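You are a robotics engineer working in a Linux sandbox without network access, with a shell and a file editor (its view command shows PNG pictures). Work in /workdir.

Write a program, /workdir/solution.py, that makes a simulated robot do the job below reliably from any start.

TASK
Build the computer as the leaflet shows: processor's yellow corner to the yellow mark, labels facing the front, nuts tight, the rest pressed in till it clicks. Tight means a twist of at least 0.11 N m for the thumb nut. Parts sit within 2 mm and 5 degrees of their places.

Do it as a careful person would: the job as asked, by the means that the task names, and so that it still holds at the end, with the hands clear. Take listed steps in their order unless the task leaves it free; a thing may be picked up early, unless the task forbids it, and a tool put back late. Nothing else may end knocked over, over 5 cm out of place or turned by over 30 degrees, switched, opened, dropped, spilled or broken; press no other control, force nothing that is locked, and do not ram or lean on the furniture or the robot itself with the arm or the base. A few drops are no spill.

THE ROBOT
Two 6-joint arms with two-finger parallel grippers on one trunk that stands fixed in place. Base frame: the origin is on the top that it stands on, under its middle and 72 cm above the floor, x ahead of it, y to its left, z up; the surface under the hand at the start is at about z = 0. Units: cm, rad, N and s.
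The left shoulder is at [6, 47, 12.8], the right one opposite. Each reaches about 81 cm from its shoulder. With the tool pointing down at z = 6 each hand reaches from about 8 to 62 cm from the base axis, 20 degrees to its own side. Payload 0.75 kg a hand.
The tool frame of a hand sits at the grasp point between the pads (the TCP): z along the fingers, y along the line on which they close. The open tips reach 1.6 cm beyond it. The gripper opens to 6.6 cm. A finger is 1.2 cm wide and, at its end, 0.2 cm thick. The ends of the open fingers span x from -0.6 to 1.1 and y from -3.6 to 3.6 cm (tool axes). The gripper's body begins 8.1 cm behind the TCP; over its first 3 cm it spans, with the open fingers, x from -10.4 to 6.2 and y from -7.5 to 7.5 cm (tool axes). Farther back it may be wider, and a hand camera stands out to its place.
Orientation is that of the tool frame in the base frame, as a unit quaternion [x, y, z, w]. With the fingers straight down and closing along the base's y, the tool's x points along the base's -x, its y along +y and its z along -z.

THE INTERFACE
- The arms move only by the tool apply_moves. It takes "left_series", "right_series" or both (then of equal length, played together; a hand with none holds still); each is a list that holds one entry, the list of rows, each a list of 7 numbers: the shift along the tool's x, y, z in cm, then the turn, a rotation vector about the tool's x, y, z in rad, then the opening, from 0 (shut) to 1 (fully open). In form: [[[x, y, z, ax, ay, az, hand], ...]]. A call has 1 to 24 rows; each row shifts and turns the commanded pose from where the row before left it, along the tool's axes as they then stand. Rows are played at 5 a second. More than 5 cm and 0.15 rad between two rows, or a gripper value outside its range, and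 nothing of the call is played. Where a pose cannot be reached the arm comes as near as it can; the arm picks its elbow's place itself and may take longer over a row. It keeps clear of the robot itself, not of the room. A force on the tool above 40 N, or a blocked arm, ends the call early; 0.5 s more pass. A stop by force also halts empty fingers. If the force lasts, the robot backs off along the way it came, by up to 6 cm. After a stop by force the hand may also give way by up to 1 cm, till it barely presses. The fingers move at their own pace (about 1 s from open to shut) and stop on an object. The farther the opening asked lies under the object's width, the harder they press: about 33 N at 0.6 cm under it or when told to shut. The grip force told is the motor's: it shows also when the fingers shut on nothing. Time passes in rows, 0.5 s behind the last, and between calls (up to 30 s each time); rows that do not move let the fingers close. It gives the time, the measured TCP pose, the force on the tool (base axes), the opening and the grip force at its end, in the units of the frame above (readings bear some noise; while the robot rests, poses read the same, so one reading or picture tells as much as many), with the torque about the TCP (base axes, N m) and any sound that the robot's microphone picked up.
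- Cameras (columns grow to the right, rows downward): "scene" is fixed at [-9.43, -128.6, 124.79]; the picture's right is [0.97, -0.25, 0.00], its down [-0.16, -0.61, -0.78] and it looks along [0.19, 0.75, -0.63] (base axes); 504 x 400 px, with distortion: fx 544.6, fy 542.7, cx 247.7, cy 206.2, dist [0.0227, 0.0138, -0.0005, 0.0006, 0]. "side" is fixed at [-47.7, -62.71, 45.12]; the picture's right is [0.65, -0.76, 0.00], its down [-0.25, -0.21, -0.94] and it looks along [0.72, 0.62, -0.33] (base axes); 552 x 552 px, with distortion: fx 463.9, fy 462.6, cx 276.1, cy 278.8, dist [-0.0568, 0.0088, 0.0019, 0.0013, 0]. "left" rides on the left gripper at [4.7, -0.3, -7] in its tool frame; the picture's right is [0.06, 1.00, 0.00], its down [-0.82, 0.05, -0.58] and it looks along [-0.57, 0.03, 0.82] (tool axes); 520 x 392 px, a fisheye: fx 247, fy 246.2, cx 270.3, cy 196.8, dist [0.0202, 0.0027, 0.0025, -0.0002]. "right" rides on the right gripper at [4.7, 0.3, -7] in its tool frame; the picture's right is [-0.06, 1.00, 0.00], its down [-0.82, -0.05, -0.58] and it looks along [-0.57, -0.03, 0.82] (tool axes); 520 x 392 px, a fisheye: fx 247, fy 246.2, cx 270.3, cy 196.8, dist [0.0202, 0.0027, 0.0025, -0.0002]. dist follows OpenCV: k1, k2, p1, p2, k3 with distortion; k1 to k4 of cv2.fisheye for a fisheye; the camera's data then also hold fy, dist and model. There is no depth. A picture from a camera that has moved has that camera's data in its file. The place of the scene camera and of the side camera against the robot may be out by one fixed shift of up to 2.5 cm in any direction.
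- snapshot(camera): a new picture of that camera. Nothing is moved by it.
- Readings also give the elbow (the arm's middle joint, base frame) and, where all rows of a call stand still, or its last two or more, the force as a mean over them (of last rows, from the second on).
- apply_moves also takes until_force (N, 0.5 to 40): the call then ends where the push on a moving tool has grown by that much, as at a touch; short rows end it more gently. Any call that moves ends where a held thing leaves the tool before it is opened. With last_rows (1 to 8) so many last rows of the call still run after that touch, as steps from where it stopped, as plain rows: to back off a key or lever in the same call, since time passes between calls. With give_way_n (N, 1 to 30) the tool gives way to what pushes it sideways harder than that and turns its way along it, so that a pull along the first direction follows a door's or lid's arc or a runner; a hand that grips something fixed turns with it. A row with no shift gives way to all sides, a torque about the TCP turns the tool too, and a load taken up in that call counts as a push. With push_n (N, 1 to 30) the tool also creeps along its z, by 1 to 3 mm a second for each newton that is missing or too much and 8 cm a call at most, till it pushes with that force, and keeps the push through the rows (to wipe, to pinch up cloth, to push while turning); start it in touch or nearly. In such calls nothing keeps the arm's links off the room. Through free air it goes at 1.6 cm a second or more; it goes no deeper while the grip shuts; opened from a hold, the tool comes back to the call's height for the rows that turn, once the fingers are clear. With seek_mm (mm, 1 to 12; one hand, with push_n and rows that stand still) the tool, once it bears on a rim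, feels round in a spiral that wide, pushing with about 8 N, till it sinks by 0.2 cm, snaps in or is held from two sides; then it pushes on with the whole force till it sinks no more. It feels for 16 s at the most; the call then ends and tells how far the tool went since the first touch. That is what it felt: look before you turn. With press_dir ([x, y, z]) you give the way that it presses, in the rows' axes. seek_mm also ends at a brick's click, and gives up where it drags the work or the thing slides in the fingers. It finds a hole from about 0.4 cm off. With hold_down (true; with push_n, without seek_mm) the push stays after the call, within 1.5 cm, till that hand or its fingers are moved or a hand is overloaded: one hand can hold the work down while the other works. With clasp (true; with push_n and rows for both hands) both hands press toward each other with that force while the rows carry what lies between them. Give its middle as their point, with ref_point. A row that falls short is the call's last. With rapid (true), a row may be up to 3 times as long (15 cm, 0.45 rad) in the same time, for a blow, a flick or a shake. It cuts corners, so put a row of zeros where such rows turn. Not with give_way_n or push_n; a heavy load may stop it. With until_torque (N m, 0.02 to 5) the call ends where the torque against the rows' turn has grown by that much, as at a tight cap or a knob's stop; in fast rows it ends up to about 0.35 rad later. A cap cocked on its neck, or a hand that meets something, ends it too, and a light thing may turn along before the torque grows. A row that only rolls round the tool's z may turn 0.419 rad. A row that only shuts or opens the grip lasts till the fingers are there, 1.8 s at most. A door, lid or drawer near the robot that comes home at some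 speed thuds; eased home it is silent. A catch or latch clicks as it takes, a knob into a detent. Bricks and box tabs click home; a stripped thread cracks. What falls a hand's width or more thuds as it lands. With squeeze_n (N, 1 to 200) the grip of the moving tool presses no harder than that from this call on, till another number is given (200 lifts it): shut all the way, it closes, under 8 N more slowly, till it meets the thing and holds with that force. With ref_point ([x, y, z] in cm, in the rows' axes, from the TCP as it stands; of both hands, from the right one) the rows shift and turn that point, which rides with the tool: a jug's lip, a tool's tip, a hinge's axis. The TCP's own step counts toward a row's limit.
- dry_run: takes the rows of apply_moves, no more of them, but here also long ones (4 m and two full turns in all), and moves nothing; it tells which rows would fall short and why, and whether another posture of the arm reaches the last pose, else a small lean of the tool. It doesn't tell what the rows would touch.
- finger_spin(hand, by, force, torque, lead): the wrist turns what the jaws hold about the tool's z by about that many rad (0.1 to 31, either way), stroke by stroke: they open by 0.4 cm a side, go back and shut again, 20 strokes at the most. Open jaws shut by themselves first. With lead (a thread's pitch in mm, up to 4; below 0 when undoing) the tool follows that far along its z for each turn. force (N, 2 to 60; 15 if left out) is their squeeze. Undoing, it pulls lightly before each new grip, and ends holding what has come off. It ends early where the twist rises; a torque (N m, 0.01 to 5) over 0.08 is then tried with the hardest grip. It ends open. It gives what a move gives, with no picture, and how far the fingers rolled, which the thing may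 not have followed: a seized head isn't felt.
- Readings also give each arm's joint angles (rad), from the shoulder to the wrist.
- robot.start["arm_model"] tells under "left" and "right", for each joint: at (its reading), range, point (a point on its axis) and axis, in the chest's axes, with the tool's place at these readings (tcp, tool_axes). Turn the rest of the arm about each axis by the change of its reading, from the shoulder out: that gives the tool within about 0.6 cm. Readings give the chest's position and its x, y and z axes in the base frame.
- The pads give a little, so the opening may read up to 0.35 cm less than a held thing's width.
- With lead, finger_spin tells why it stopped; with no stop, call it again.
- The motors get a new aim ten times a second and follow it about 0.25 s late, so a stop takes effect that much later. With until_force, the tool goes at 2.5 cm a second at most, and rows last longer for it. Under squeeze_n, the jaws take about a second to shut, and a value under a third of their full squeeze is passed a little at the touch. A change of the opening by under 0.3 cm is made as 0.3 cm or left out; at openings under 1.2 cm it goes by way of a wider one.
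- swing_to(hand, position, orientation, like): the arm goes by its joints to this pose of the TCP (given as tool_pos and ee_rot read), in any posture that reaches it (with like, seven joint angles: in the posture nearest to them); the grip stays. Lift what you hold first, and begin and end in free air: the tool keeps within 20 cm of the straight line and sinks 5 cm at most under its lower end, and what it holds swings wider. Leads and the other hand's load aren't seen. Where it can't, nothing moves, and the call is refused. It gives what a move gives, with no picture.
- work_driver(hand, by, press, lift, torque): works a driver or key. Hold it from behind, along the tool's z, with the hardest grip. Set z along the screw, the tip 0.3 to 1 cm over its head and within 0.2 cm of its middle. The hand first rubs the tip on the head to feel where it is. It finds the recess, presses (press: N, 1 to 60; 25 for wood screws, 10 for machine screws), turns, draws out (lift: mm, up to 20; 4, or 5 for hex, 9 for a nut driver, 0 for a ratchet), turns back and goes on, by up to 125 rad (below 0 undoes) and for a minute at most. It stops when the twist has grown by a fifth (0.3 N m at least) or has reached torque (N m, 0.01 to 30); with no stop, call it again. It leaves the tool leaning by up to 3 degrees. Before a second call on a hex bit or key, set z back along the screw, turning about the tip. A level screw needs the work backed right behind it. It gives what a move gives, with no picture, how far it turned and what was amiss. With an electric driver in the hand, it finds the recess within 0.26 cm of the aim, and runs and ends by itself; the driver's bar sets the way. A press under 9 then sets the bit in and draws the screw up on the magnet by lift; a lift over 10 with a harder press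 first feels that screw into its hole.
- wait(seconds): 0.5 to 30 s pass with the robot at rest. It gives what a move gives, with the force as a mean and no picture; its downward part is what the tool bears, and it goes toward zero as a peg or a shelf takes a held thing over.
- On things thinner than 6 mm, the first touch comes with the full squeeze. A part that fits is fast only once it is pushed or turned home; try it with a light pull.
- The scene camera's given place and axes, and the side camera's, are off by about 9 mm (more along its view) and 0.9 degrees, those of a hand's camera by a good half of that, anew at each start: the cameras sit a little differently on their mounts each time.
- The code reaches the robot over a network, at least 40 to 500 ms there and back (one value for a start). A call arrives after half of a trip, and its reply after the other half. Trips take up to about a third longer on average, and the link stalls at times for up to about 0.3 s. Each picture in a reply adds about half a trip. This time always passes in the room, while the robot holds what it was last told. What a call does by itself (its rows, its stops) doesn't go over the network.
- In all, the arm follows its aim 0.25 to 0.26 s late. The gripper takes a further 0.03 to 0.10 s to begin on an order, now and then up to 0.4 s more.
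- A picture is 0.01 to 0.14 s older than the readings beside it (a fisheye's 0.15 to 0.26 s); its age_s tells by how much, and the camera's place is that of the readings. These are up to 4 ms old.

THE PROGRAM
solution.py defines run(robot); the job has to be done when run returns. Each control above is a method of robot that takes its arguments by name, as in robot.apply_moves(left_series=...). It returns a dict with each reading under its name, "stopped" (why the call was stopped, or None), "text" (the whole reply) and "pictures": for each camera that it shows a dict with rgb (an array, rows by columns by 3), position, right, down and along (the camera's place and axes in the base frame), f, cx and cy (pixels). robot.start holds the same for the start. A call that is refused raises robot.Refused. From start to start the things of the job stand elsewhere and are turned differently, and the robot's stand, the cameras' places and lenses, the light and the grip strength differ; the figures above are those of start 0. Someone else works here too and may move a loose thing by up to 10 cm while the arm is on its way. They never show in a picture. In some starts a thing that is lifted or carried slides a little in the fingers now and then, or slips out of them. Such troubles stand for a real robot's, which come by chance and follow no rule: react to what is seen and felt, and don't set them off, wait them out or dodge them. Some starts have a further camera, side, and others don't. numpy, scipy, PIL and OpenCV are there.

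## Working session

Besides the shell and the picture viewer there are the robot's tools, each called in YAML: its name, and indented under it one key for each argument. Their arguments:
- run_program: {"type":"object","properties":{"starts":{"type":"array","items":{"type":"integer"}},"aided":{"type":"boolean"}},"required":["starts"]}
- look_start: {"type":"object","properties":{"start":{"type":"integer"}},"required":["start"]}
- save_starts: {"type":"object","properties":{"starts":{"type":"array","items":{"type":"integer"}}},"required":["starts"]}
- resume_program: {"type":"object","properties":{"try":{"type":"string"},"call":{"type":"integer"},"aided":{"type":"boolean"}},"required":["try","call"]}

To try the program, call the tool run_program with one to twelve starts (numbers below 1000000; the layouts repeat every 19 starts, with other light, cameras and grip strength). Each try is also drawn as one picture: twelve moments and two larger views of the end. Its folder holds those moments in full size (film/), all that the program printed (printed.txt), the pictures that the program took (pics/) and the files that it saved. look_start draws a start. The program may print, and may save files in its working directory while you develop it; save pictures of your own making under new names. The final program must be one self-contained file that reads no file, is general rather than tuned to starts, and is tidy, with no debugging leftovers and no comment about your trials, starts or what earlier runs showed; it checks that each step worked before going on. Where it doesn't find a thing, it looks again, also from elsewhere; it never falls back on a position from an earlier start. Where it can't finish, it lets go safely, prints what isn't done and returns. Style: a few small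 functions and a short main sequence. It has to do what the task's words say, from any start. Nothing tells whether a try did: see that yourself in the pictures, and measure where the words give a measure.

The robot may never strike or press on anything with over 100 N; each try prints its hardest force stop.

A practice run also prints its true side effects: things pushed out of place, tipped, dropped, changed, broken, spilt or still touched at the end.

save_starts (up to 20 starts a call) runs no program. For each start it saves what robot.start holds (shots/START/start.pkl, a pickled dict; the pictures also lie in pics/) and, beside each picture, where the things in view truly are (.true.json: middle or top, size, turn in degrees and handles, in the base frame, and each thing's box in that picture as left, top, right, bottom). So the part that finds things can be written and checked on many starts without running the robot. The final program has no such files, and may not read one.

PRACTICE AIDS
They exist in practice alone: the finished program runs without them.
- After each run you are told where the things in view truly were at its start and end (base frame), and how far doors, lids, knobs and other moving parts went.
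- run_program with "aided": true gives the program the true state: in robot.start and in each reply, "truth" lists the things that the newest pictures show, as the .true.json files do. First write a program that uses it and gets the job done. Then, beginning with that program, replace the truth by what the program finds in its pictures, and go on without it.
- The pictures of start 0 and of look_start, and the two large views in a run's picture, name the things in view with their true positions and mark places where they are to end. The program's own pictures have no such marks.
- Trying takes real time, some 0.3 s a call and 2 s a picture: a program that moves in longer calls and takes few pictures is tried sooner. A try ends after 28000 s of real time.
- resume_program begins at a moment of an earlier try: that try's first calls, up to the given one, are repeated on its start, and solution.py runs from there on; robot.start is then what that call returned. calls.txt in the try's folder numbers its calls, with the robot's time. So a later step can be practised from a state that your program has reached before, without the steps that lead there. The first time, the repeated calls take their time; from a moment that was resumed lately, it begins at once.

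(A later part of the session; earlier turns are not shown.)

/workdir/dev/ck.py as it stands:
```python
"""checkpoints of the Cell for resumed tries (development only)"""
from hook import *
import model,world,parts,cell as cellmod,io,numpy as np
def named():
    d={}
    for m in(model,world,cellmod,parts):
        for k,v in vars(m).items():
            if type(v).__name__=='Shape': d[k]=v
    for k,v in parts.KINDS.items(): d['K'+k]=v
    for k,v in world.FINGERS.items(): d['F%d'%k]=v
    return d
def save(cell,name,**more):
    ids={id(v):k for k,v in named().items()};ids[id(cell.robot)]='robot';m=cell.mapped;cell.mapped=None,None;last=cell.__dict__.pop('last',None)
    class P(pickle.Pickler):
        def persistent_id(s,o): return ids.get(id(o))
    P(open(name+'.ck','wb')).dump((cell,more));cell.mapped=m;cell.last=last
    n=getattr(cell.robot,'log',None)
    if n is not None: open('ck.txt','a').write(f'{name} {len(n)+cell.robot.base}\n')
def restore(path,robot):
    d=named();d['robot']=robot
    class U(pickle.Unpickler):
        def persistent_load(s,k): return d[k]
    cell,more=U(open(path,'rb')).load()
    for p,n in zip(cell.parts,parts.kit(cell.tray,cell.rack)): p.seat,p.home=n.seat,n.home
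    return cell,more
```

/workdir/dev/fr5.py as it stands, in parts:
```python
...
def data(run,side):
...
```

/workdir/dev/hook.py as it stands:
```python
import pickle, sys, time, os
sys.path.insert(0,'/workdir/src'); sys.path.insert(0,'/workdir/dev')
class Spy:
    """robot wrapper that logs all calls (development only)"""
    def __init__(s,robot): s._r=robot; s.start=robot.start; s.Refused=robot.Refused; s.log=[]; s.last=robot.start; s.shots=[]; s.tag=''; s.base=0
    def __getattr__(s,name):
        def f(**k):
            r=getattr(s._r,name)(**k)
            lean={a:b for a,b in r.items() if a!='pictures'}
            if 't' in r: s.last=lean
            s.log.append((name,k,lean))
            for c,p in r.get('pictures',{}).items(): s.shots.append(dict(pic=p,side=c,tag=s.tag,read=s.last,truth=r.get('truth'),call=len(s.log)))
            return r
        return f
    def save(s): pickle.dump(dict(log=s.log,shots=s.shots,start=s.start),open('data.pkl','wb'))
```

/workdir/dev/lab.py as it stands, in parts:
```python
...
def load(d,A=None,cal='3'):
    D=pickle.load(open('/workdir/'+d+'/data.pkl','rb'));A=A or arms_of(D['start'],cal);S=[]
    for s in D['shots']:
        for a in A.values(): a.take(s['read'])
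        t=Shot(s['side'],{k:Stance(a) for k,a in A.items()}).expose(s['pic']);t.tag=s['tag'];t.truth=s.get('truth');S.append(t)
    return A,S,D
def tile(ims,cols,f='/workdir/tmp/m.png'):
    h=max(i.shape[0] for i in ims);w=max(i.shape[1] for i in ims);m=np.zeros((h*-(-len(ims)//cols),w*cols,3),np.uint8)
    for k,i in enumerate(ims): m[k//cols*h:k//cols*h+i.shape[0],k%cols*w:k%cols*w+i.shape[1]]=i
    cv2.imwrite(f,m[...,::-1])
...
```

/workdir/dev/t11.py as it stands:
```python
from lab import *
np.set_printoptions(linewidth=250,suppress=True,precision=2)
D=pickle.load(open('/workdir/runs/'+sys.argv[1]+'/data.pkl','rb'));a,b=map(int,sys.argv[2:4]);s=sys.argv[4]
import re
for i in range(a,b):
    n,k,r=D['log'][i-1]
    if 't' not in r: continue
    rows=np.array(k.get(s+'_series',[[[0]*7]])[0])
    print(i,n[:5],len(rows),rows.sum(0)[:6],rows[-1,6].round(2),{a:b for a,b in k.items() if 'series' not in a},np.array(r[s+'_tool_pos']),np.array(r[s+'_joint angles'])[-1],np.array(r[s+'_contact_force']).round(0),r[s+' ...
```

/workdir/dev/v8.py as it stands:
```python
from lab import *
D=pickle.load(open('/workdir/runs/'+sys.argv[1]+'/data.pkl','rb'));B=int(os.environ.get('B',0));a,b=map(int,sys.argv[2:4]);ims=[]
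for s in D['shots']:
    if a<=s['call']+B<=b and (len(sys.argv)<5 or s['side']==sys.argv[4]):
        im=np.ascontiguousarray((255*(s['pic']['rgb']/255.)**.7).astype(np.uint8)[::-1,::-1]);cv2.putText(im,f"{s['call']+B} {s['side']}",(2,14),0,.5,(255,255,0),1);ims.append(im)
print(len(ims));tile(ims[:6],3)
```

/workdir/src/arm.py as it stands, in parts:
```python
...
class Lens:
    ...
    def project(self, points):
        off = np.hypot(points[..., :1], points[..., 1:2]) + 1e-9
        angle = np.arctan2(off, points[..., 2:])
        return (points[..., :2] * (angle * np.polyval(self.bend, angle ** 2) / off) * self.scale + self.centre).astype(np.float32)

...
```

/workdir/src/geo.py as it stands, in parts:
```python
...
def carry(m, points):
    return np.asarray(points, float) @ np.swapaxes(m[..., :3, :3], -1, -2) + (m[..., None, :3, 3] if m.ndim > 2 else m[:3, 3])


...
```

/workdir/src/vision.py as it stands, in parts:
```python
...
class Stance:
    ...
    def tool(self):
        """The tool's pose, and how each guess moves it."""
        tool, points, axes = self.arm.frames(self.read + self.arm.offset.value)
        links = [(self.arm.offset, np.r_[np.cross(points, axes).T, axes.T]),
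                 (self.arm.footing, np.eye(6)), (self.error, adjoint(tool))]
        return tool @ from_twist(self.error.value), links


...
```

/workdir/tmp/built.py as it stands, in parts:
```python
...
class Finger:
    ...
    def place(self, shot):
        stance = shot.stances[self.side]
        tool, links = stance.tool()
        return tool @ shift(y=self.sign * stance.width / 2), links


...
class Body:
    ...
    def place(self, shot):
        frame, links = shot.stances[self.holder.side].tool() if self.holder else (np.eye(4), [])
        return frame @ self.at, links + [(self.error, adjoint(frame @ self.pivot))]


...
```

run_program:
  starts: [0]

```text
start 0: the program ran to its end; ended at 96 s after 76 calls; force stops 0; side effects: none; picture: runs/043_start0/film.png
truly, at the start (base frame, cm): processor middle [23.2, -18.5, 1.5], turned -13.0 degrees; heat sink middle [45.1, -31.8, 1.8], turned -60.0 degrees; thumb nut middle [29.3, -16.8, 2.6], turned -93.0 degrees; thumb nut middle [29.2, -20.3, 2.6], turned -93.0 degrees; thumb nut middle [29.0, -23.8, 2.6], turned -93.0 degrees; thumb nut middle [28.8, -27.3, 2.6], turned -93.0 degrees; cooling fan middle [9.3, -20.4, 0.8], turned -150.0 degrees; memory stick middle [27.7, 35.3, 2.3], turned 0.0 degrees; memory stick middle [27.7, 30.8, 2.3], turned 0.0 degrees; graphics card middle [27.8, 45.5, 4.1], turned -90.0 degrees; network card middle [24.3, 41.4, 1.7], turned 160.0 degrees; disk drive middle [32.6, -31.5, 5.6], turned -93.0 degrees; disk drive middle [37.2, -31.7, 5.6], turned -93.0 degrees; coin cell middle [22.9, -23.3, 1.5], turned -93.0 degrees; beeper middle [14.6, -30.2, 0.6], turned 24.0 degrees; mainboard frame middle [28.8, 4.0, 2.5], turned -90.0 degrees
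truly, at the end (base frame, cm): processor middle [23.2, -18.5, 1.5], turned -13.0 degrees; heat sink middle [45.1, -31.8, 1.8], turned -60.0 degrees; thumb nut middle [29.3, -16.8, 2.6], turned -93.0 degrees; thumb nut middle [29.2, -20.3, 2.6], turned -93.0 degrees; thumb nut middle [29.0, -23.8, 2.6], turned -93.0 degrees; thumb nut middle [28.8, -27.3, 2.6], turned -93.0 degrees; cooling fan middle [9.3, -20.4, 0.8], turned -150.0 degrees; memory stick middle [27.7, 35.3, 2.3], turned 0.0 degrees; memory stick middle [27.7, 30.8, 2.3], turned 0.0 degrees; graphics card middle [27.8, 45.5, 4.1], turned -90.0 degrees; network card middle [24.3, 41.4, 1.7], turned 160.0 degrees; disk drive middle [32.6, -31.5, 5.6], turned -93.0 degrees; disk drive middle [37.2, -31.7, 5.6], turned -93.0 degrees; coin cell middle [22.9, -23.3, 1.5], turned -93.0 degrees; beeper middle [14.6, -30.2, 0.6], turned 24.0 degrees; mainboard frame middle [28.8, 4.0, 2.5], turned -90.0 degrees
 8.] j5lag -10
j3 w0 cmd [0. 6. 0.] q [ 14. -17.  15.] j5lag -17
j3 w0 cmd [0. 0. 0.] q [ 14. -17.  12.] j5lag -14
rest cmd [0. 0. 0.] q [ 14. -19.  12.] j5lag -14
j2 w0 cmd [6. 0. 0.] q [14. -5.  0.] j5lag -2
j2 w0 cmd [12.  0.  0.] q [14. -3. -2.] j5lag 0
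j2 w0 cmd [18.  0.  0.] q [ 22. -12.   8.] j5lag -10
j2 w0 cmd [24.  0.  0.] q [ 29. -12.   8.] j5lag -10
j2 w0 cmd [18.  0.  0.] q [ 31. -23.  14.] j5lag -16
j2 w0 cmd [12.  0.  0.] q [ 31. -24.  14.] j5lag -16
j2 w0 cmd [6. 0. 0.] q [31. -5.  0.] j5lag -2
j2 w0 cmd [0. 0. 0.] q [31. -9.  5.] j5lag -7
rest cmd [0. 0. 0.] q [ 29. -10.   3.] j5lag -5
null w0.03 cmd [-4.  8. -4.] q [29. -5.  3.] j5lag -9
null w0.03 cmd [-8. 16. -8.] q [28. -3.  0.] j5lag -10
null w0.03 cmd [-12.  24. -12.] q [26.  5. -7.] j5lag -7
null w0.03 cmd [-16.  32. -16.] q [ 17.  23. -16.] j5lag -2
null w0.03 cmd [-12.  24. -12.] q [15.  4.  0.] j5lag -14
null w0.03 cmd [-8. 16. -8.] q [15.  2.  0.] j5lag -10
null w0.03 cmd [-4.  8. -4.] q [15. -3.  1.] j5lag -7
null w0.03 cmd [0. 0. 0.] q [ 14. -10.   7.] j5lag -9
rest cmd [0. 0. 0.] q [ 14. -10.   7.] j5lag -9
j5 w0.03 cmd [0. 0. 4.] q [15. -3.  3.] j5lag -1
j5 w0.03 cmd [0. 0. 8.] q [15. -3.  3.] j5lag 3
j5 w0.03 cmd [ 0.  0. 12.] q [14. -3.  8.] j5lag 2
j5 w0.03 cmd [ 0.  0. 16.] q [ 14. -16.  26.] j5lag -12
j5 w0.03 cmd [ 0.  0. 12.] q [ 14. -19.  26.] j5lag -16
j5 w0.03 cmd [0. 0. 8.] q [ 14. -14.  17.] j5lag -11
j5 w0.03 cmd [0. 0. 4.] q [ 14. -17.  15.] j5lag -13
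j5 w0.03 cmd [0. 0. 0.] q [ 14. -23.  14.] j5lag -16
rest cmd [0. 0. 0.] q [ 14. -21.  12.] j5lag -14
j3 w0.03 cmd [0. 6. 0.] q [ 14. -16.  10.] j5lag -12
j3 w0.03 cmd [ 0. 12.  0.] q [15. -7. 10.] j5lag -12
j3 w0.03 cmd [ 0. 18.  0.] q [15.  4.  7.] j5lag -9
j3 w0.03 cmd [ 0. 24.  0.] q [15.  4.  8.] j5lag -10
j3 w0.03 cmd [ 0. 18.  0.] q [15. -2. 10.] j5lag -12
j3 w0.03 cmd [ 0. 12.  0.] q [15.  5.  5.] j5lag -7
j3 w0.03 cmd [0. 6. 0.] q [15.  5.  1.] j5lag -3
j3 w0.03 cmd [0. 0. 0.] q [14. -5.  3.] j5lag -5
rest cmd [0. 0. 0.] q [14. -5.  3.] j5lag -5
j2 w0.03 cmd [6. 0. 0.] q [14. -5.  3.] j5lag -5
j2 w0.03 cmd [12.  0.  0.] q [15. -7.  3.] j5lag -5
j2 w0.03 cmd [18.  0.  0.] q [21. -5.  1.] j5lag -3
j2 w0.03 cmd [24.  0.  0.] q [ 35. -21.  15.] j5lag -17
j2 w0.03 cmd [18.  0.  0.] q [ 35. -16.   8.] j5lag -10
j2 w0.03 cmd [12.  0.  0.] q [ 35. -10.   3.] j5lag -5
j2 w0.03 cmd [6. 0. 0.] q [33.  5. -7.] j5lag 5
j2 w0.03 cmd [0. 0. 0.] q [ 31. -12.   7.] j5lag -9
rest cmd [0. 0. 0.] q [ 29. -12.   7.] j5lag -9
```

```bash
cd /workdir; cat runs/043_start0/printed.txt
```

```text
[37.43  0.88 12.16]
start cmd [0. 0. 0.] q [0. 0. 0.] j5lag -2
null w0 cmd [-4.  8. -4.] q [0. 0. 0.] j5lag -6
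null w0 cmd [-8. 16. -8.] q [ 0.  7. -6.] j5lag -4
null w0 cmd [-12.  24. -12.] q [  0.  19. -11.] j5lag -3
null w0 cmd [-16.  32. -16.] q [  0.  19. -11.] j5lag -7
null w0 cmd [-12.  24. -12.] q [ 0. 18. -9.] j5lag -5
null w0 cmd [-8. 16. -8.] q [ 0. 18. -9.] j5lag -1
null w0 cmd [-4.  8. -4.] q [ 0.  9. -6.] j5lag 0
null w0 cmd [0. 0. 0.] q [ 0.  0. -4.] j5lag 2
rest cmd [0. 0. 0.] q [ 0.  0. -2.] j5lag 0
j5 w0 cmd [0. 0. 4.] q [ 0. -2. -2.] j5lag 4
j5 w0 cmd [0. 0. 8.] q [ 3. -9. 12.] j5lag -6
j5 w0 cmd [ 0.  0. 12.] q [ 3. -9. 12.] j5lag -2
j5 w0 cmd [ 0.  0. 16.] q [ 3. -3. 17.] j5lag -3
j5 w0 cmd [ 0.  0. 12.] q [5. 4. 8.] j5lag 2
j5 w0 cmd [0. 0. 8.] q [  5. -10.  15.] j5lag -9
j5 w0 cmd [0. 0. 4.] q [ 5.  5. -2.] j5lag 4
j5 w0 cmd [0. 0. 0.] q [ 5. -7.  3.] j5lag -5
rest cmd [0. 0. 0.] q [ 5. -9.  3.] j5lag -5
j3 w0 cmd [0. 6. 0.] q [ 5.  0. -4.] j5lag 2
j3 w0 cmd [ 0. 12.  0.] q [7. 0. 7.] j5lag -9
j3 w0 cmd [ 0. 18.  0.] q [7. 2. 3.] j5lag -5
j3 w0 cmd [ 0. 24.  0.] q [12.  5.  7.] j5lag -9
j3 w0 cmd [ 0. 18.  0.] q [14.  0.  5.] j5lag -7
j3 w0 cmd [ 0. 12.  0.] q [14. -3.  8.] j5lag -10
j3 w0 cmd [0. 6. 0.] q [ 14. -17.  15.] j5lag -17
j3 w0 cmd [0. 0. 0.] q [ 14. -17.  12.] j5lag -14
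rest cmd [0. 0. 0.] q [ 14. -19.  12.] j5lag -14
j2 w0 cmd [6. 0. 0.] q [14. -5.  0.] j5lag -2
j2 w0 cmd [12.  0.  0.] q [14. -3. -2.] j5lag 0
j2 w0 cmd [18.  0.  0.] q [ 22. -12.   8.] j5lag -10
j2 w0 cmd [24.  0.  0.] q [ 29. -12.   8.] j5lag -10
j2 w0 cmd [18.  0.  0.] q [ 31. -23.  14.] j5lag -16
j2 w0 cmd [12.  0.  0.] q [ 31. -24.  14.] j5lag -16
j2 w0 cmd [6. 0. 0.] q [31. -5.  0.] j5lag -2
j2 w0 cmd [0. 0. 0.] q [31. -9.  5.] j5lag -7
rest cmd [0. 0. 0.] q [ 29. -10.   3.] j5lag -5
null w0.03 cmd [-4.  8. -4.] q [29. -5.  3.] j5lag -9
null w0.03 cmd [-8. 16. -8.] q [28. -3.  0.] j5lag -10
null w0.03 cmd [-12.  24. -12.] q [26.  5. -7.] j5lag -7
null w0.03 cmd [-16.  32. -16.] q [ 17.  23. -16.] j5lag -2
null w0.03 cmd [-12.  24. -12.] q [15.  4.  0.] j5lag -14
null w0.03 cmd [-8. 16. -8.] q [15.  2.  0.] j5lag -10
null w0.03 cmd [-4.  8. -4.] q [15. -3.  1.] j5lag -7
null w0.03 cmd [0. 0. 0.] q [ 14. -10.   7.] j5lag -9
rest cmd [0. 0. 0.] q [ 14. -10.   7.] j5lag -9
j5 w0.03 cmd [0. 0. 4.] q [15. -3.  3.] j5lag -1
j5 w0.03 cmd [0. 0. 8.] q [15. -3.  3.] j5lag 3
j5 w0.03 cmd [ 0.  0. 12.] q [14. -3.  8.] j5lag 2
j5 w0.03 cmd [ 0.  0. 16.] q [ 14. -16.  26.] j5lag -12
j5 w0.03 cmd [ 0.  0. 12.] q [ 14. -19.  26.] j5lag -16
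j5 w0.03 cmd [0. 0. 8.] q [ 14. -14.  17.] j5lag -11
j5 w0.03 cmd [0. 0. 4.] q [ 14. -17.  15.] j5lag -13
j5 w0.03 cmd [0. 0. 0.] q [ 14. -23.  14.] j5lag -16
rest cmd [0. 0. 0.] q [ 14. -21.  12.] j5lag -14
j3 w0.03 cmd [0. 6. 0.] q [ 14. -16.  10.] j5lag -12
j3 w0.03 cmd [ 0. 12.  0.] q [15. -7. 10.] j5lag -12
j3 w0.03 cmd [ 0. 18.  0.] q [15.  4.  7.] j5lag -9
j3 w0.03 cmd [ 0. 24.  0.] q [15.  4.  8.] j5lag -10
j3 w0.03 cmd [ 0. 18.  0.] q [15. -2. 10.] j5lag -12
j3 w0.03 cmd [ 0. 12.  0.] q [15.  5.  5.] j5lag -7
j3 w0.03 cmd [0. 6. 0.] q [15.  5.  1.] j5lag -3
j3 w0.03 cmd [0. 0. 0.] q [14. -5.  3.] j5lag -5
rest cmd [0. 0. 0.] q [14. -5.  3.] j5lag -5
j2 w0.03 cmd [6. 0. 0.] q [14. -5.  3.] j5lag -5
j2 w0.03 cmd [12.  0.  0.] q [15. -7.  3.] j5lag -5
j2 w0.03 cmd [18.  0.  0.] q [21. -5.  1.] j5lag -3
j2 w0.03 cmd [24.  0.  0.] q [ 35. -21.  15.] j5lag -17
j2 w0.03 cmd [18.  0.  0.] q [ 35. -16.   8.] j5lag -10
j2 w0.03 cmd [12.  0.  0.] q [ 35. -10.   3.] j5lag -5
j2 w0.03 cmd [6. 0. 0.] q [33.  5. -7.] j5lag 5
j2 w0.03 cmd [0. 0. 0.] q [ 31. -12.   7.] j5lag -9
rest cmd [0. 0. 0.] q [ 29. -12.   7.] j5lag -9
```

```bash
cd /workdir/dev
python v8.py 042_start6 372 432 right; grep -n "held\|slid\|@" ../runs/042_start6/log.txt | sed -n '/heat sink/,$p' | head -5; python t11.py 042_start6 355 432 right | cut -c1-200
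```

```text
7
355 wait 1 [0 0 0 0 0 0] 0 {'seconds': 0.5} [ 20.68 -55.68  10.3 ] -1.951 [ 5. -4.  0.] 0.08 6.58 
357 apply 3 [-0.02 -0.    0.   -0.    0.   -0.  ] 1.0 {} [ 20.65 -55.66  10.28] -1.951 [ 5. -3.  0.] 0.01 6.58 
358 apply 21 [-6.22  4.7   6.07  0.16  0.24  1.12] 1.0 {} [ 21.12 -47.21   5.59] -0.03 [ 0. -1.  6.] -0.05 6.58 
359 wait 1 [0 0 0 0 0 0] 0 {'seconds': 0.5} [ 21.1  -47.21   5.58] -0.03 [-1.  0.  5.] -0.02 6.58 
361 apply 3 [ 0.03 -0.   -0.14 -0.   -0.01 -0.  ] 1.0 {} [ 21.08 -47.21   5.56] -0.03 [-0.  0.  2.] -0.04 6.58 
362 apply 3 [-0.04 -0.12  2.03 -0.02 -0.01  0.  ] 1.0 {} [ 20.85 -47.37   3.7 ] -0.061 [0. 0. 5.] 0.01 6.58 
363 apply 2 [-0.6  -0.07 -0.5   0.   -0.02  0.01] 1.0 {} [ 21.1  -47.48   3.75] -0.063 [-6.  1. -1.] 0.03 6.58 
364 apply 2 [-0.13  0.06 -0.38  0.01 -0.02 -0.  ] 1.0 {} [ 21.25 -47.41   3.98] -0.054 [-0. -1. -5.] -0.02 6.58 
365 apply 2 [ 0.76  0.09  2.   -0.01  0.04 -0.  ] 1.0 {} [ 20.64 -47.34   2.54] -0.063 [1. 0. 5.] 0.05 6.58 
366 apply 2 [-0.56 -0.1  -0.37  0.   -0.01  0.01] 1.0 {} [ 20.78 -47.42   2.5 ] -0.049 [-3.  1. -2.] -0.03 6.58 
367 apply 2 [-0.3  -0.01 -0.58 -0.   -0.03 -0.  ] 1.0 {} [ 21.26 -47.42   2.89] -0.063 [ 1.  0. -8.] 0.05 6.58 
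368 apply 2 [ 0.87  0.19  0.82 -0.    0.04  0.  ] 1.0 {} [ 20.88 -47.29   2.63] -0.047 [ 1. -1.  3.] 0.05 6.58 
369 apply 2 [-0.61 -0.15 -0.64  0.   -0.04 -0.  ] 1.0 {} [ 21.02 -47.42   2.85] -0.058 [ 4.  0. -4.] 0.02 6.58 
370 apply 3 [0.11 0.01 0.05 0.   0.   0.  ] 0.0 {} [ 21.05 -47.41   2.85] -0.058 [ 6. -0.  0.] 0.05 5.54 
371 apply 6 [ 0.27 -0.08 -4.42  0.   -0.02  0.  ] 0.0 {} [ 21.02 -47.44   6.78] -0.077 [  3.  -1. -18.] 0.14 5.54 
372 wait 1 [0 0 0 0 0 0] 0 {'seconds': 0.5} [ 21.03 -47.44   6.8 ] -0.077 [  3.  -1. -18.] 0.12 5.54 
374 apply 24 [11.66 28.58 -2.22 -0.29  0.08  1.44] 0.0 {} [32.67 -8.   13.96] 2.164 [-6. -8. -3.] 0.1 5.54 
375 apply 7 [ 4.2  -1.97  8.23  0.02  0.04  0.16] 0.0 {} [30.35 -1.3   7.81] 2.386 [-1. -2.  3.] 0.08 5.54 
376 apply 1 [0 0 0 0 0 0] 0 {} [30.33 -1.31  7.67] 2.384 [-2. -2.  2.] 0.09 5.54 
377 wait 1 [0 0 0 0 0 0] 0 {'seconds': 0.5} [30.32 -1.31  7.65] 2.384 [-0. -3.  1.] 0.05 5.54 
380 apply 4 [-0.45  0.3   0.14 -0.03  0.3  -0.01] 0.0 {} [30.68 -1.96  5.98] 1.888 [ 7.  4. -4.] 0.38 5.54 
381 apply 3 [ 1.21 -0.12 -0.1  -0.    0.03  0.  ] 0.0 {} [30.73 -1.92  6.06] 1.881 [ -4. -12.  -8.] 0.11 5.54 
382 apply 2 [ 0.94 -0.3   0.   -0.    0.02 -0.  ] 0.0 {} [30.82 -1.34  6.65] 1.887 [  0. -11.  -5.] 0.58 5.54 
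383 apply 2 [-0.51 -0.7   0.27  0.01 -0.01 -0.  ] 0.0 {} [30.83 -1.19  6.76] 1.885 [ 7. -2. -4.] 0.39 5.54 
384 apply 2 [-0.07 -0.42  0.11  0.01 -0.01 -0.  ] 0.0 {} [30.79 -1.2   6.76] 1.89 [12.  3. -5.] 0.34 5.54 
385 apply 2 [-0.31 -0.2   0.85  0.02 -0.01 -0.01] 0.0 {} [30.43 -1.15  6.72] 1.899 [ -4. -15.  -2.] -0.21 5.54 
386 wait 1 [0 0 0 0 0 0] 0 {'seconds': 0.5} [30.43 -1.15  6.72] 1.901 [ -4. -15.  -1.] -0.24 5.54 
389 apply 3 [-0.67  0.17  0.62 -0.01  0.17  0.  ] 0.0 {} [30.34 -0.78  6.07] 1.361 [  1. -10.   4.] 0.59 5.54 
390 apply 2 [ 1.79  0.47 -0.9  -0.02  0.04 -0.01] 0.0 {} [30.35 -0.75  6.14] 1.36 [  2. -10.  -8.] 0.52 5.54 
391 apply 2 [ 0.37  0.03 -0.12  0.    0.01  0.01] 0.0 {} [30.38 -0.66  6.31] 1.363 [  0. -11.  -8.] 0.25 5.54 
392 wait 1 [0 0 0 0 0 0] 0 {'seconds': 0.5} [30.38 -0.63  6.39] 1.363 [ -1. -11.  -7.] 0.12 5.54 
395 apply 2 [-1.45 -0.39  1.38  0.01  0.08  0.02] 0.0 {} [29.12  1.18  6.97] 1.066 [1. 2. 3.] -0.18 5.54 
396 apply 3 [-1.3   1.18 -0.56 -0.01 -0.02 -0.01] 0.0 {} [29.84  0.46  6.67] 1.072 [-1.  3.  4.] -0.09 5.54 
397 apply 2 [-0.6   0.5  -0.11 -0.01 -0.01 -0.  ] 0.0 {} [29.8   0.46  6.61] 1.072 [-4.  1.  8.] -0.16 5.54 
398 apply 2 [ 2.33 -2.16  0.76  0.03  0.04  0.02] 0.0 {} [28.51  1.35  6.78] 1.077 [ 1.  0. -1.] 0.16 5.54 
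399 wait 1 [0 0 0 0 0 0] 0 {'seconds': 0.5} [28.51  1.35  6.78] 1.077 [ 2.  0. -1.] 0.14 5.54 
402 apply 4 [-0.28  0.54  0.01 -0.02  0.01  0.  ] 0.0 {} [29.07  1.34  6.97] 1.044 [-0.  0.  3.] 0.15 5.54 
403 apply 3 [-1.12  1.16 -0.51 -0.01 -0.02 -0.01] 0.0 {} [29.81  0.83  6.69] 1.03 [3. 7. 6.] -0.45 5.54 
404 apply 2 [-0.62  0.52 -0.23 -0.01 -0.01 -0.01] 0.0 {} [29.52  0.79  6.56] 1.031 [-2.  6.  5.] -0.43 5.54 
405 apply 2 [-0.51  0.77 -0.27 -0.02 -0.    0.01] 0.0 {} [29.69  0.82  6.56] 1.031 [-2. 10.  6.] -0.2 5.54 
406 apply 2 [ 2.72 -3.22  1.16  0.05  0.04  0.01] 0.0 {} [28.12  1.75  6.7 ] 1.044 [-2. -3.  0.] 0.2 5.54 
407 wait 1 [0 0 0 0 0 0] 0 {'seconds': 0.5} [28.13  1.75  6.7 ] 1.047 [-2. -4.  0.] 0.08 5.54 
410 apply 4 [ 0.15  0.92 -0.33 -0.01 -0.   -0.01] 0.0 {} [29.14  1.31  6.76] 1.058 [-6. -7. -1.] -0.29 5.54 
411 apply 3 [-1.28  1.02 -0.64 -0.01 -0.02 -0.01] 0.0 {} [29.84  0.8   6.64] 1.056 [-3.  1.  2.] -0.41 5.54 
412 apply 2 [-0.56  0.51 -0.26 -0.01 -0.01 -0.  ] 0.0 {} [29.67  0.72  6.58] 1.061 [-5.  3.  4.] -0.5 5.54 
413 apply 2 [ 1.72 -2.38  1.04  0.04  0.02  0.02] 0.0 {} [28.22  1.59  6.67] 1.082 [-1. -2. -0.] 0.26 5.54 
414 wait 1 [0 0 0 0 0 0] 0 {'seconds': 0.5} [28.25  1.62  6.71] 1.079 [-0. -2.  1.] 0.21 5.54 
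417 apply 4 [-0.38  0.55 -0.25 -0.02  0.    0.01] 0.0 {} [29.03  1.32  6.67] 1.045 [1. 2. 1.] -0.2 5.54 
418 apply 3 [-0.08  1.34 -1.14 -0.02 -0.   -0.03] 0.0 {} [29.55  0.58  6.28] 1.047 [ 1.  6. -7.] -0.54 5.54 
419 apply 2 [ 0.01  0.9  -0.31 -0.02  0.   -0.  ] 0.0 {} [29.87  0.57  6.46] 1.047 [ 3. 10. -7.] -0.25 5.54 
420 apply 2 [-0.51  0.55  0.23 -0.   -0.01 -0.02] 0.0 {} [29.9   0.57  6.49] 1.047 [-12.  -5.  -2.] -1.06 5.54 
421 apply 2 [-0.35  0.39 -0.13 -0.01 -0.01 -0.02] 0.0 {} [29.91  0.57  6.46] 1.061 [-9. -5. -2.] -0.7 5.54 
422 apply 2 [-0.86 -0.05 -0.19  0.   -0.01 -0.01] 0.0 {} [29.96  0.56  6.55] 1.059 [-6.  6.  8.] -1.92 5.54 
423 apply 2 [-0.38  0.34 -0.12 -0.01 -0.01 -0.02] 0.0 {} [29.93  0.56  6.55] 1.054 [-7.  7.  7.] -1.67 5.54 
424 apply 4 [-0.99  0.18  0.31 -0.01 -0.01 -0.02] 0.0 {} [29.92  0.54  6.63] 1.023 [-18.  -4.  18.] -2.74 5.54 
425 apply 2 [ 1.31  0.64 -0.48 -0.01  0.01 -0.  ] 0.0 {} [29.95  0.51  6.6 ] 1.021 [-16.  -4.   6.] -1.68 5.54 
426 apply 2 [ 0.3  -0.33  0.1   0.01  0.   -0.02] 0.0 {} [30.03  0.49  6.64] 1.018 [-15.  -2.   4.] -1.71 5.54 
427 apply 3 [ 2.45  0.7  -1.56 -0.01  0.02 -0.03] 0.0 {} [32.99 -1.01  8.1 ] 0.955 [ 2.  0. -9.] 0.09 5.54 
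428 apply 5 [ 0.85 -3.1   1.26  0.07  0.01  0.13] 0.0 {} [30.04  0.49  8.2 ] 1.108 [ 3.  6. -6.] -0.22 5.54 
429 apply 3 [ 2.54  0.44 -1.28 -0.    0.02 -0.01] 0.0 {} [30.09  0.62 10.33] 1.23 [  0.   2. -10.] -0.32 5.54 
430 apply 1 [0 0 0 0 0 0] 0 {} [30.13  0.68 10.6 ] 1.232 [ 2.  3. -8.] -0.25 5.54 
431 apply 1 [0 0 0 0 0 0] 0 {} [30.13  0.69 10.65] 1.232 [ 2.  2. -8.] -0.16 5.54 
```

View /workdir/tmp/m.png

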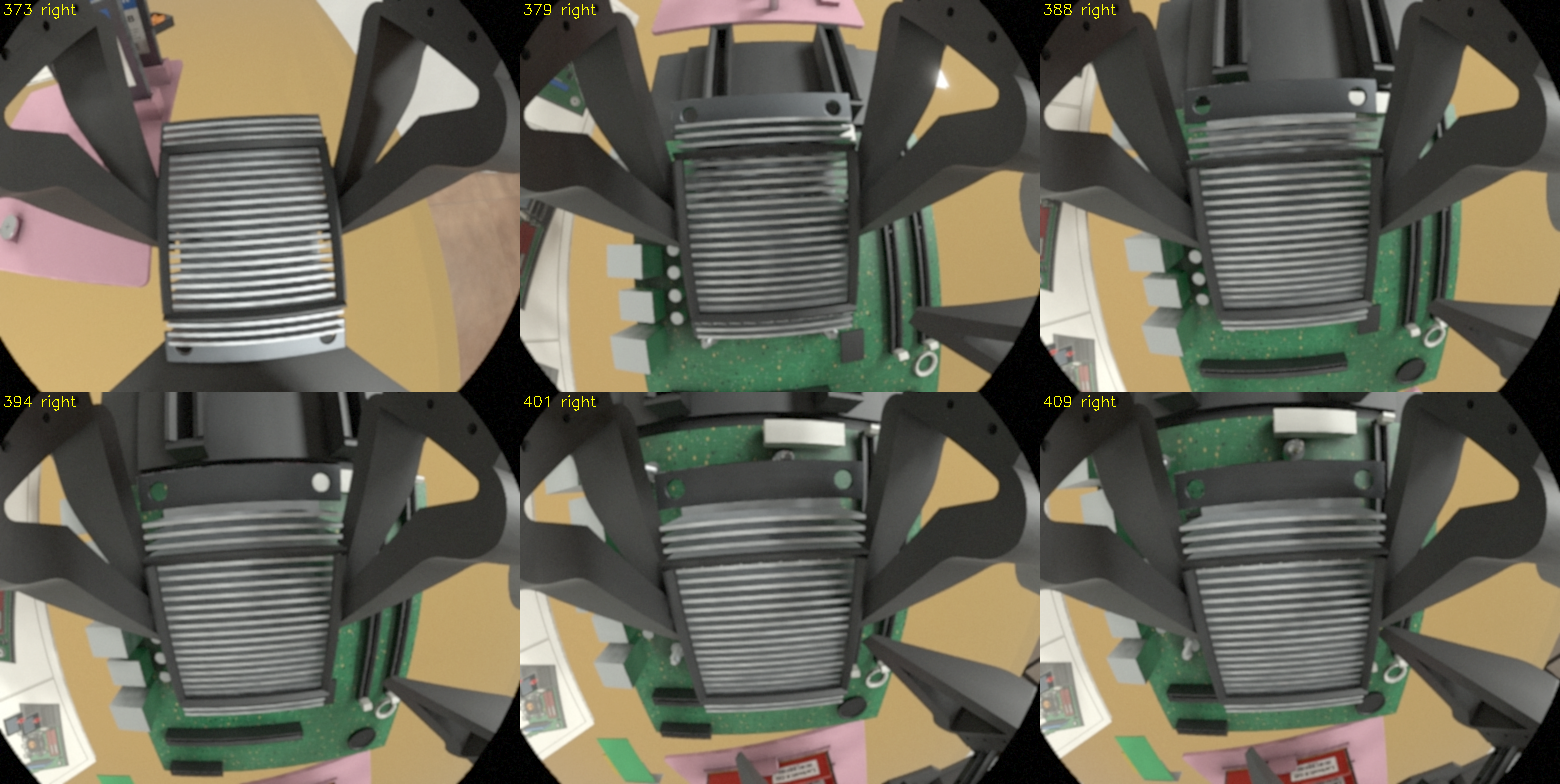

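```bash
cd /workdir/dev; cat > v10.py <<'E'
from lab import *
from work import *
import ck
run,k=sys.argv[1],int(sys.argv[2]);ims=[]
for n in sys.argv[3:]:
    cell,more=ck.restore(f'/workdir/runs/{run}/{n}.ck',None);part=cell.parts[k];D=pickle.load(open(f'/workdir/runs/{run}/data.pkl','rb')) if 'D' not in globals() else D
    print(n,part.at[:3,2].round(2),part.at[:3,3].round(2))
    for s in more['last'][0][:2]:
        cam=s.place()[0] if hasattr(s,'place') else s.stances[s.side].tool()[0]@s.stances[s.side].arm.mount
        arm=s.stances[s.side].arm
        px=arm.lens.project(carry(inv(cam)@part.at,[part.shape.middle,(0,0,part.shape.high[2]+.3)]))
        print([a for a in vars(s)]) if not ims else 0
        im=s.picture if hasattr(s,'picture') else s.rgb
        x,y=px[0].astype(int);H=22
        c=cv2.resize(np.pad(im,((H,H),(H,H),(0,0)))[y:y+2*H,x:x+2*H].astype(np.float32),None,fx=5,fy=5,interpolation=cv2.INTER_CUBIC)
        c=np.ascontiguousarray((255*(c.clip(0)/c.max())**.5).astype(np.uint8));cv2.circle(c,tuple(((px[1]-(x,y)+H+.5)*5).astype(int).tolist()),3,(255,0,0),-1);ims.append(c)
tile(ims,6)
E
sed -n 1,60p ../src/vision.py
```

```text
from solid import *


# ---------------------------------------------------------------- pictures

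def tone(rgb):
    """Log brightness and two tints."""
    return np.log(np.asarray(rgb, np.float32) + 15) @ np.float32([[1 / 3, 1, -0.5], [1 / 3, -1, -0.5], [1 / 3, 0, 1]])


LOOKS = np.float32([np.resize(looks, (3, 5)) for looks in MATERIALS.values()])
TONES, SPREADS = tone(LOOKS[..., :3]), LOOKS[..., [3, 4, 4]]
WIDTHS = np.log(SPREADS / SPREADS[0]).sum(-1) + np.log(np.float32([[len(looks)] for looks in MATERIALS.values()]))
WIDTHS[INDEX["table"], 1] += 2


def misfit(tones, material):
    """How unlikely the tones are for a material (negative log likelihood)."""
    off = (((tones[..., None, :] - TONES[material]) / SPREADS[material]) ** 2).sum(-1)
    return (3 * np.log1p(off / 5) + WIDTHS[material]).min(-1)


CONTRAST = ~np.eye(len(INDEX), dtype=bool) & (np.arange(len(INDEX)) > 0)
for one, two in (("black", "metal"), ("black", "blades"), ("grey", "metal"), ("orange", "blades"), ("board", "green"),
                 *[("chrome", other) for other in ("black", "metal", "grey", "board")]):
    CONTRAST[INDEX[one], INDEX[two]] = CONTRAST[INDEX[two], INDEX[one]] = False


class Stance:
    """An arm at the moment of a picture, with the small error that its calibration leaves."""

    def __init__(self, arm, q=None):
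        self.arm, self.error = arm, Guess(0.06, 0.003)
        self.read, self.width = (arm.read, arm.width) if q is None else (q - arm.offset.value, 6.6)

    def tool(self):
        """The tool's pose, and how each guess moves it."""
        tool, points, axes = self.arm.frames(self.read + self.arm.offset.value)
        links = [(self.arm.offset, np.r_[np.cross(points, axes).T, axes.T]),
                 (self.arm.footing, np.eye(6)), (self.error, adjoint(tool))]
        return tool @ from_twist(self.error.value), links


class Shot:
    """A picture from a hand's camera, taken or only thought of."""

    def __init__(self, side, stances):
        self.side, self.stances, self.lens = side, stances, stances[side].arm.lens

    def expose(self, picture):
        """Takes in the picture, with the table's colour as the white balance."""
        arm, sample = self.stances[self.side].arm, picture["rgb"][::6, ::6].reshape(-1, 3)
        for tolerance in (0.25, 0.12):
            table = np.linalg.norm((tone(sample * arm.gain) - TONES[INDEX["table"], 0])[:, 1:], axis=1) < tolerance
            if table.mean() > 0.1:
                arm.gain = np.sqrt(arm.gain * LOOKS[INDEX["table"], 0, :3] / np.median(sample[table], 0)).astype(np.float32)
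        self.rgb, self.glare = picture["rgb"] * arm.gain, picture["rgb"].min(-1) > 240
        return self

    def camera(self):
```

```bash
cd /workdir/dev; sed -i "s/cam=s.place.*/cam=s.stances[s.side].tool()[0]@s.stances[s.side].arm.mount/; /print(\[a for/d; s/im=s.picture.*/im=s.rgb/; s/D=pickle.load.*else D//" v10.py; python v10.py 042_start6 0 trouble0 trouble0b trouble0c trouble0d trouble0e trouble0f trouble0g trouble0h trouble0j
```

```text
trouble0 [-1.    0.01  0.1 ] [ 42.47 -37.24   0.57]
trouble0b [-1.    0.02  0.06] [ 42.38 -37.24   0.59]
trouble0c [-0.99  0.06  0.13] [ 42.48 -37.27   0.67]
trouble0d [-1.   -0.02  0.07] [ 42.44 -37.25   0.49]
trouble0e [-1.   -0.05  0.07] [ 42.48 -37.24   0.61]
trouble0f [-1.   -0.09  0.04] [ 42.45 -37.21   0.59]
trouble0g [ 1.    0.02 -0.07] [ 41.25 -37.18   0.5 ]
trouble0h [ 1.    0.   -0.03] [ 41.2  -37.29   0.53]
trouble0j [ 1.    0.01 -0.07] [ 41.24 -37.25   0.47]
```

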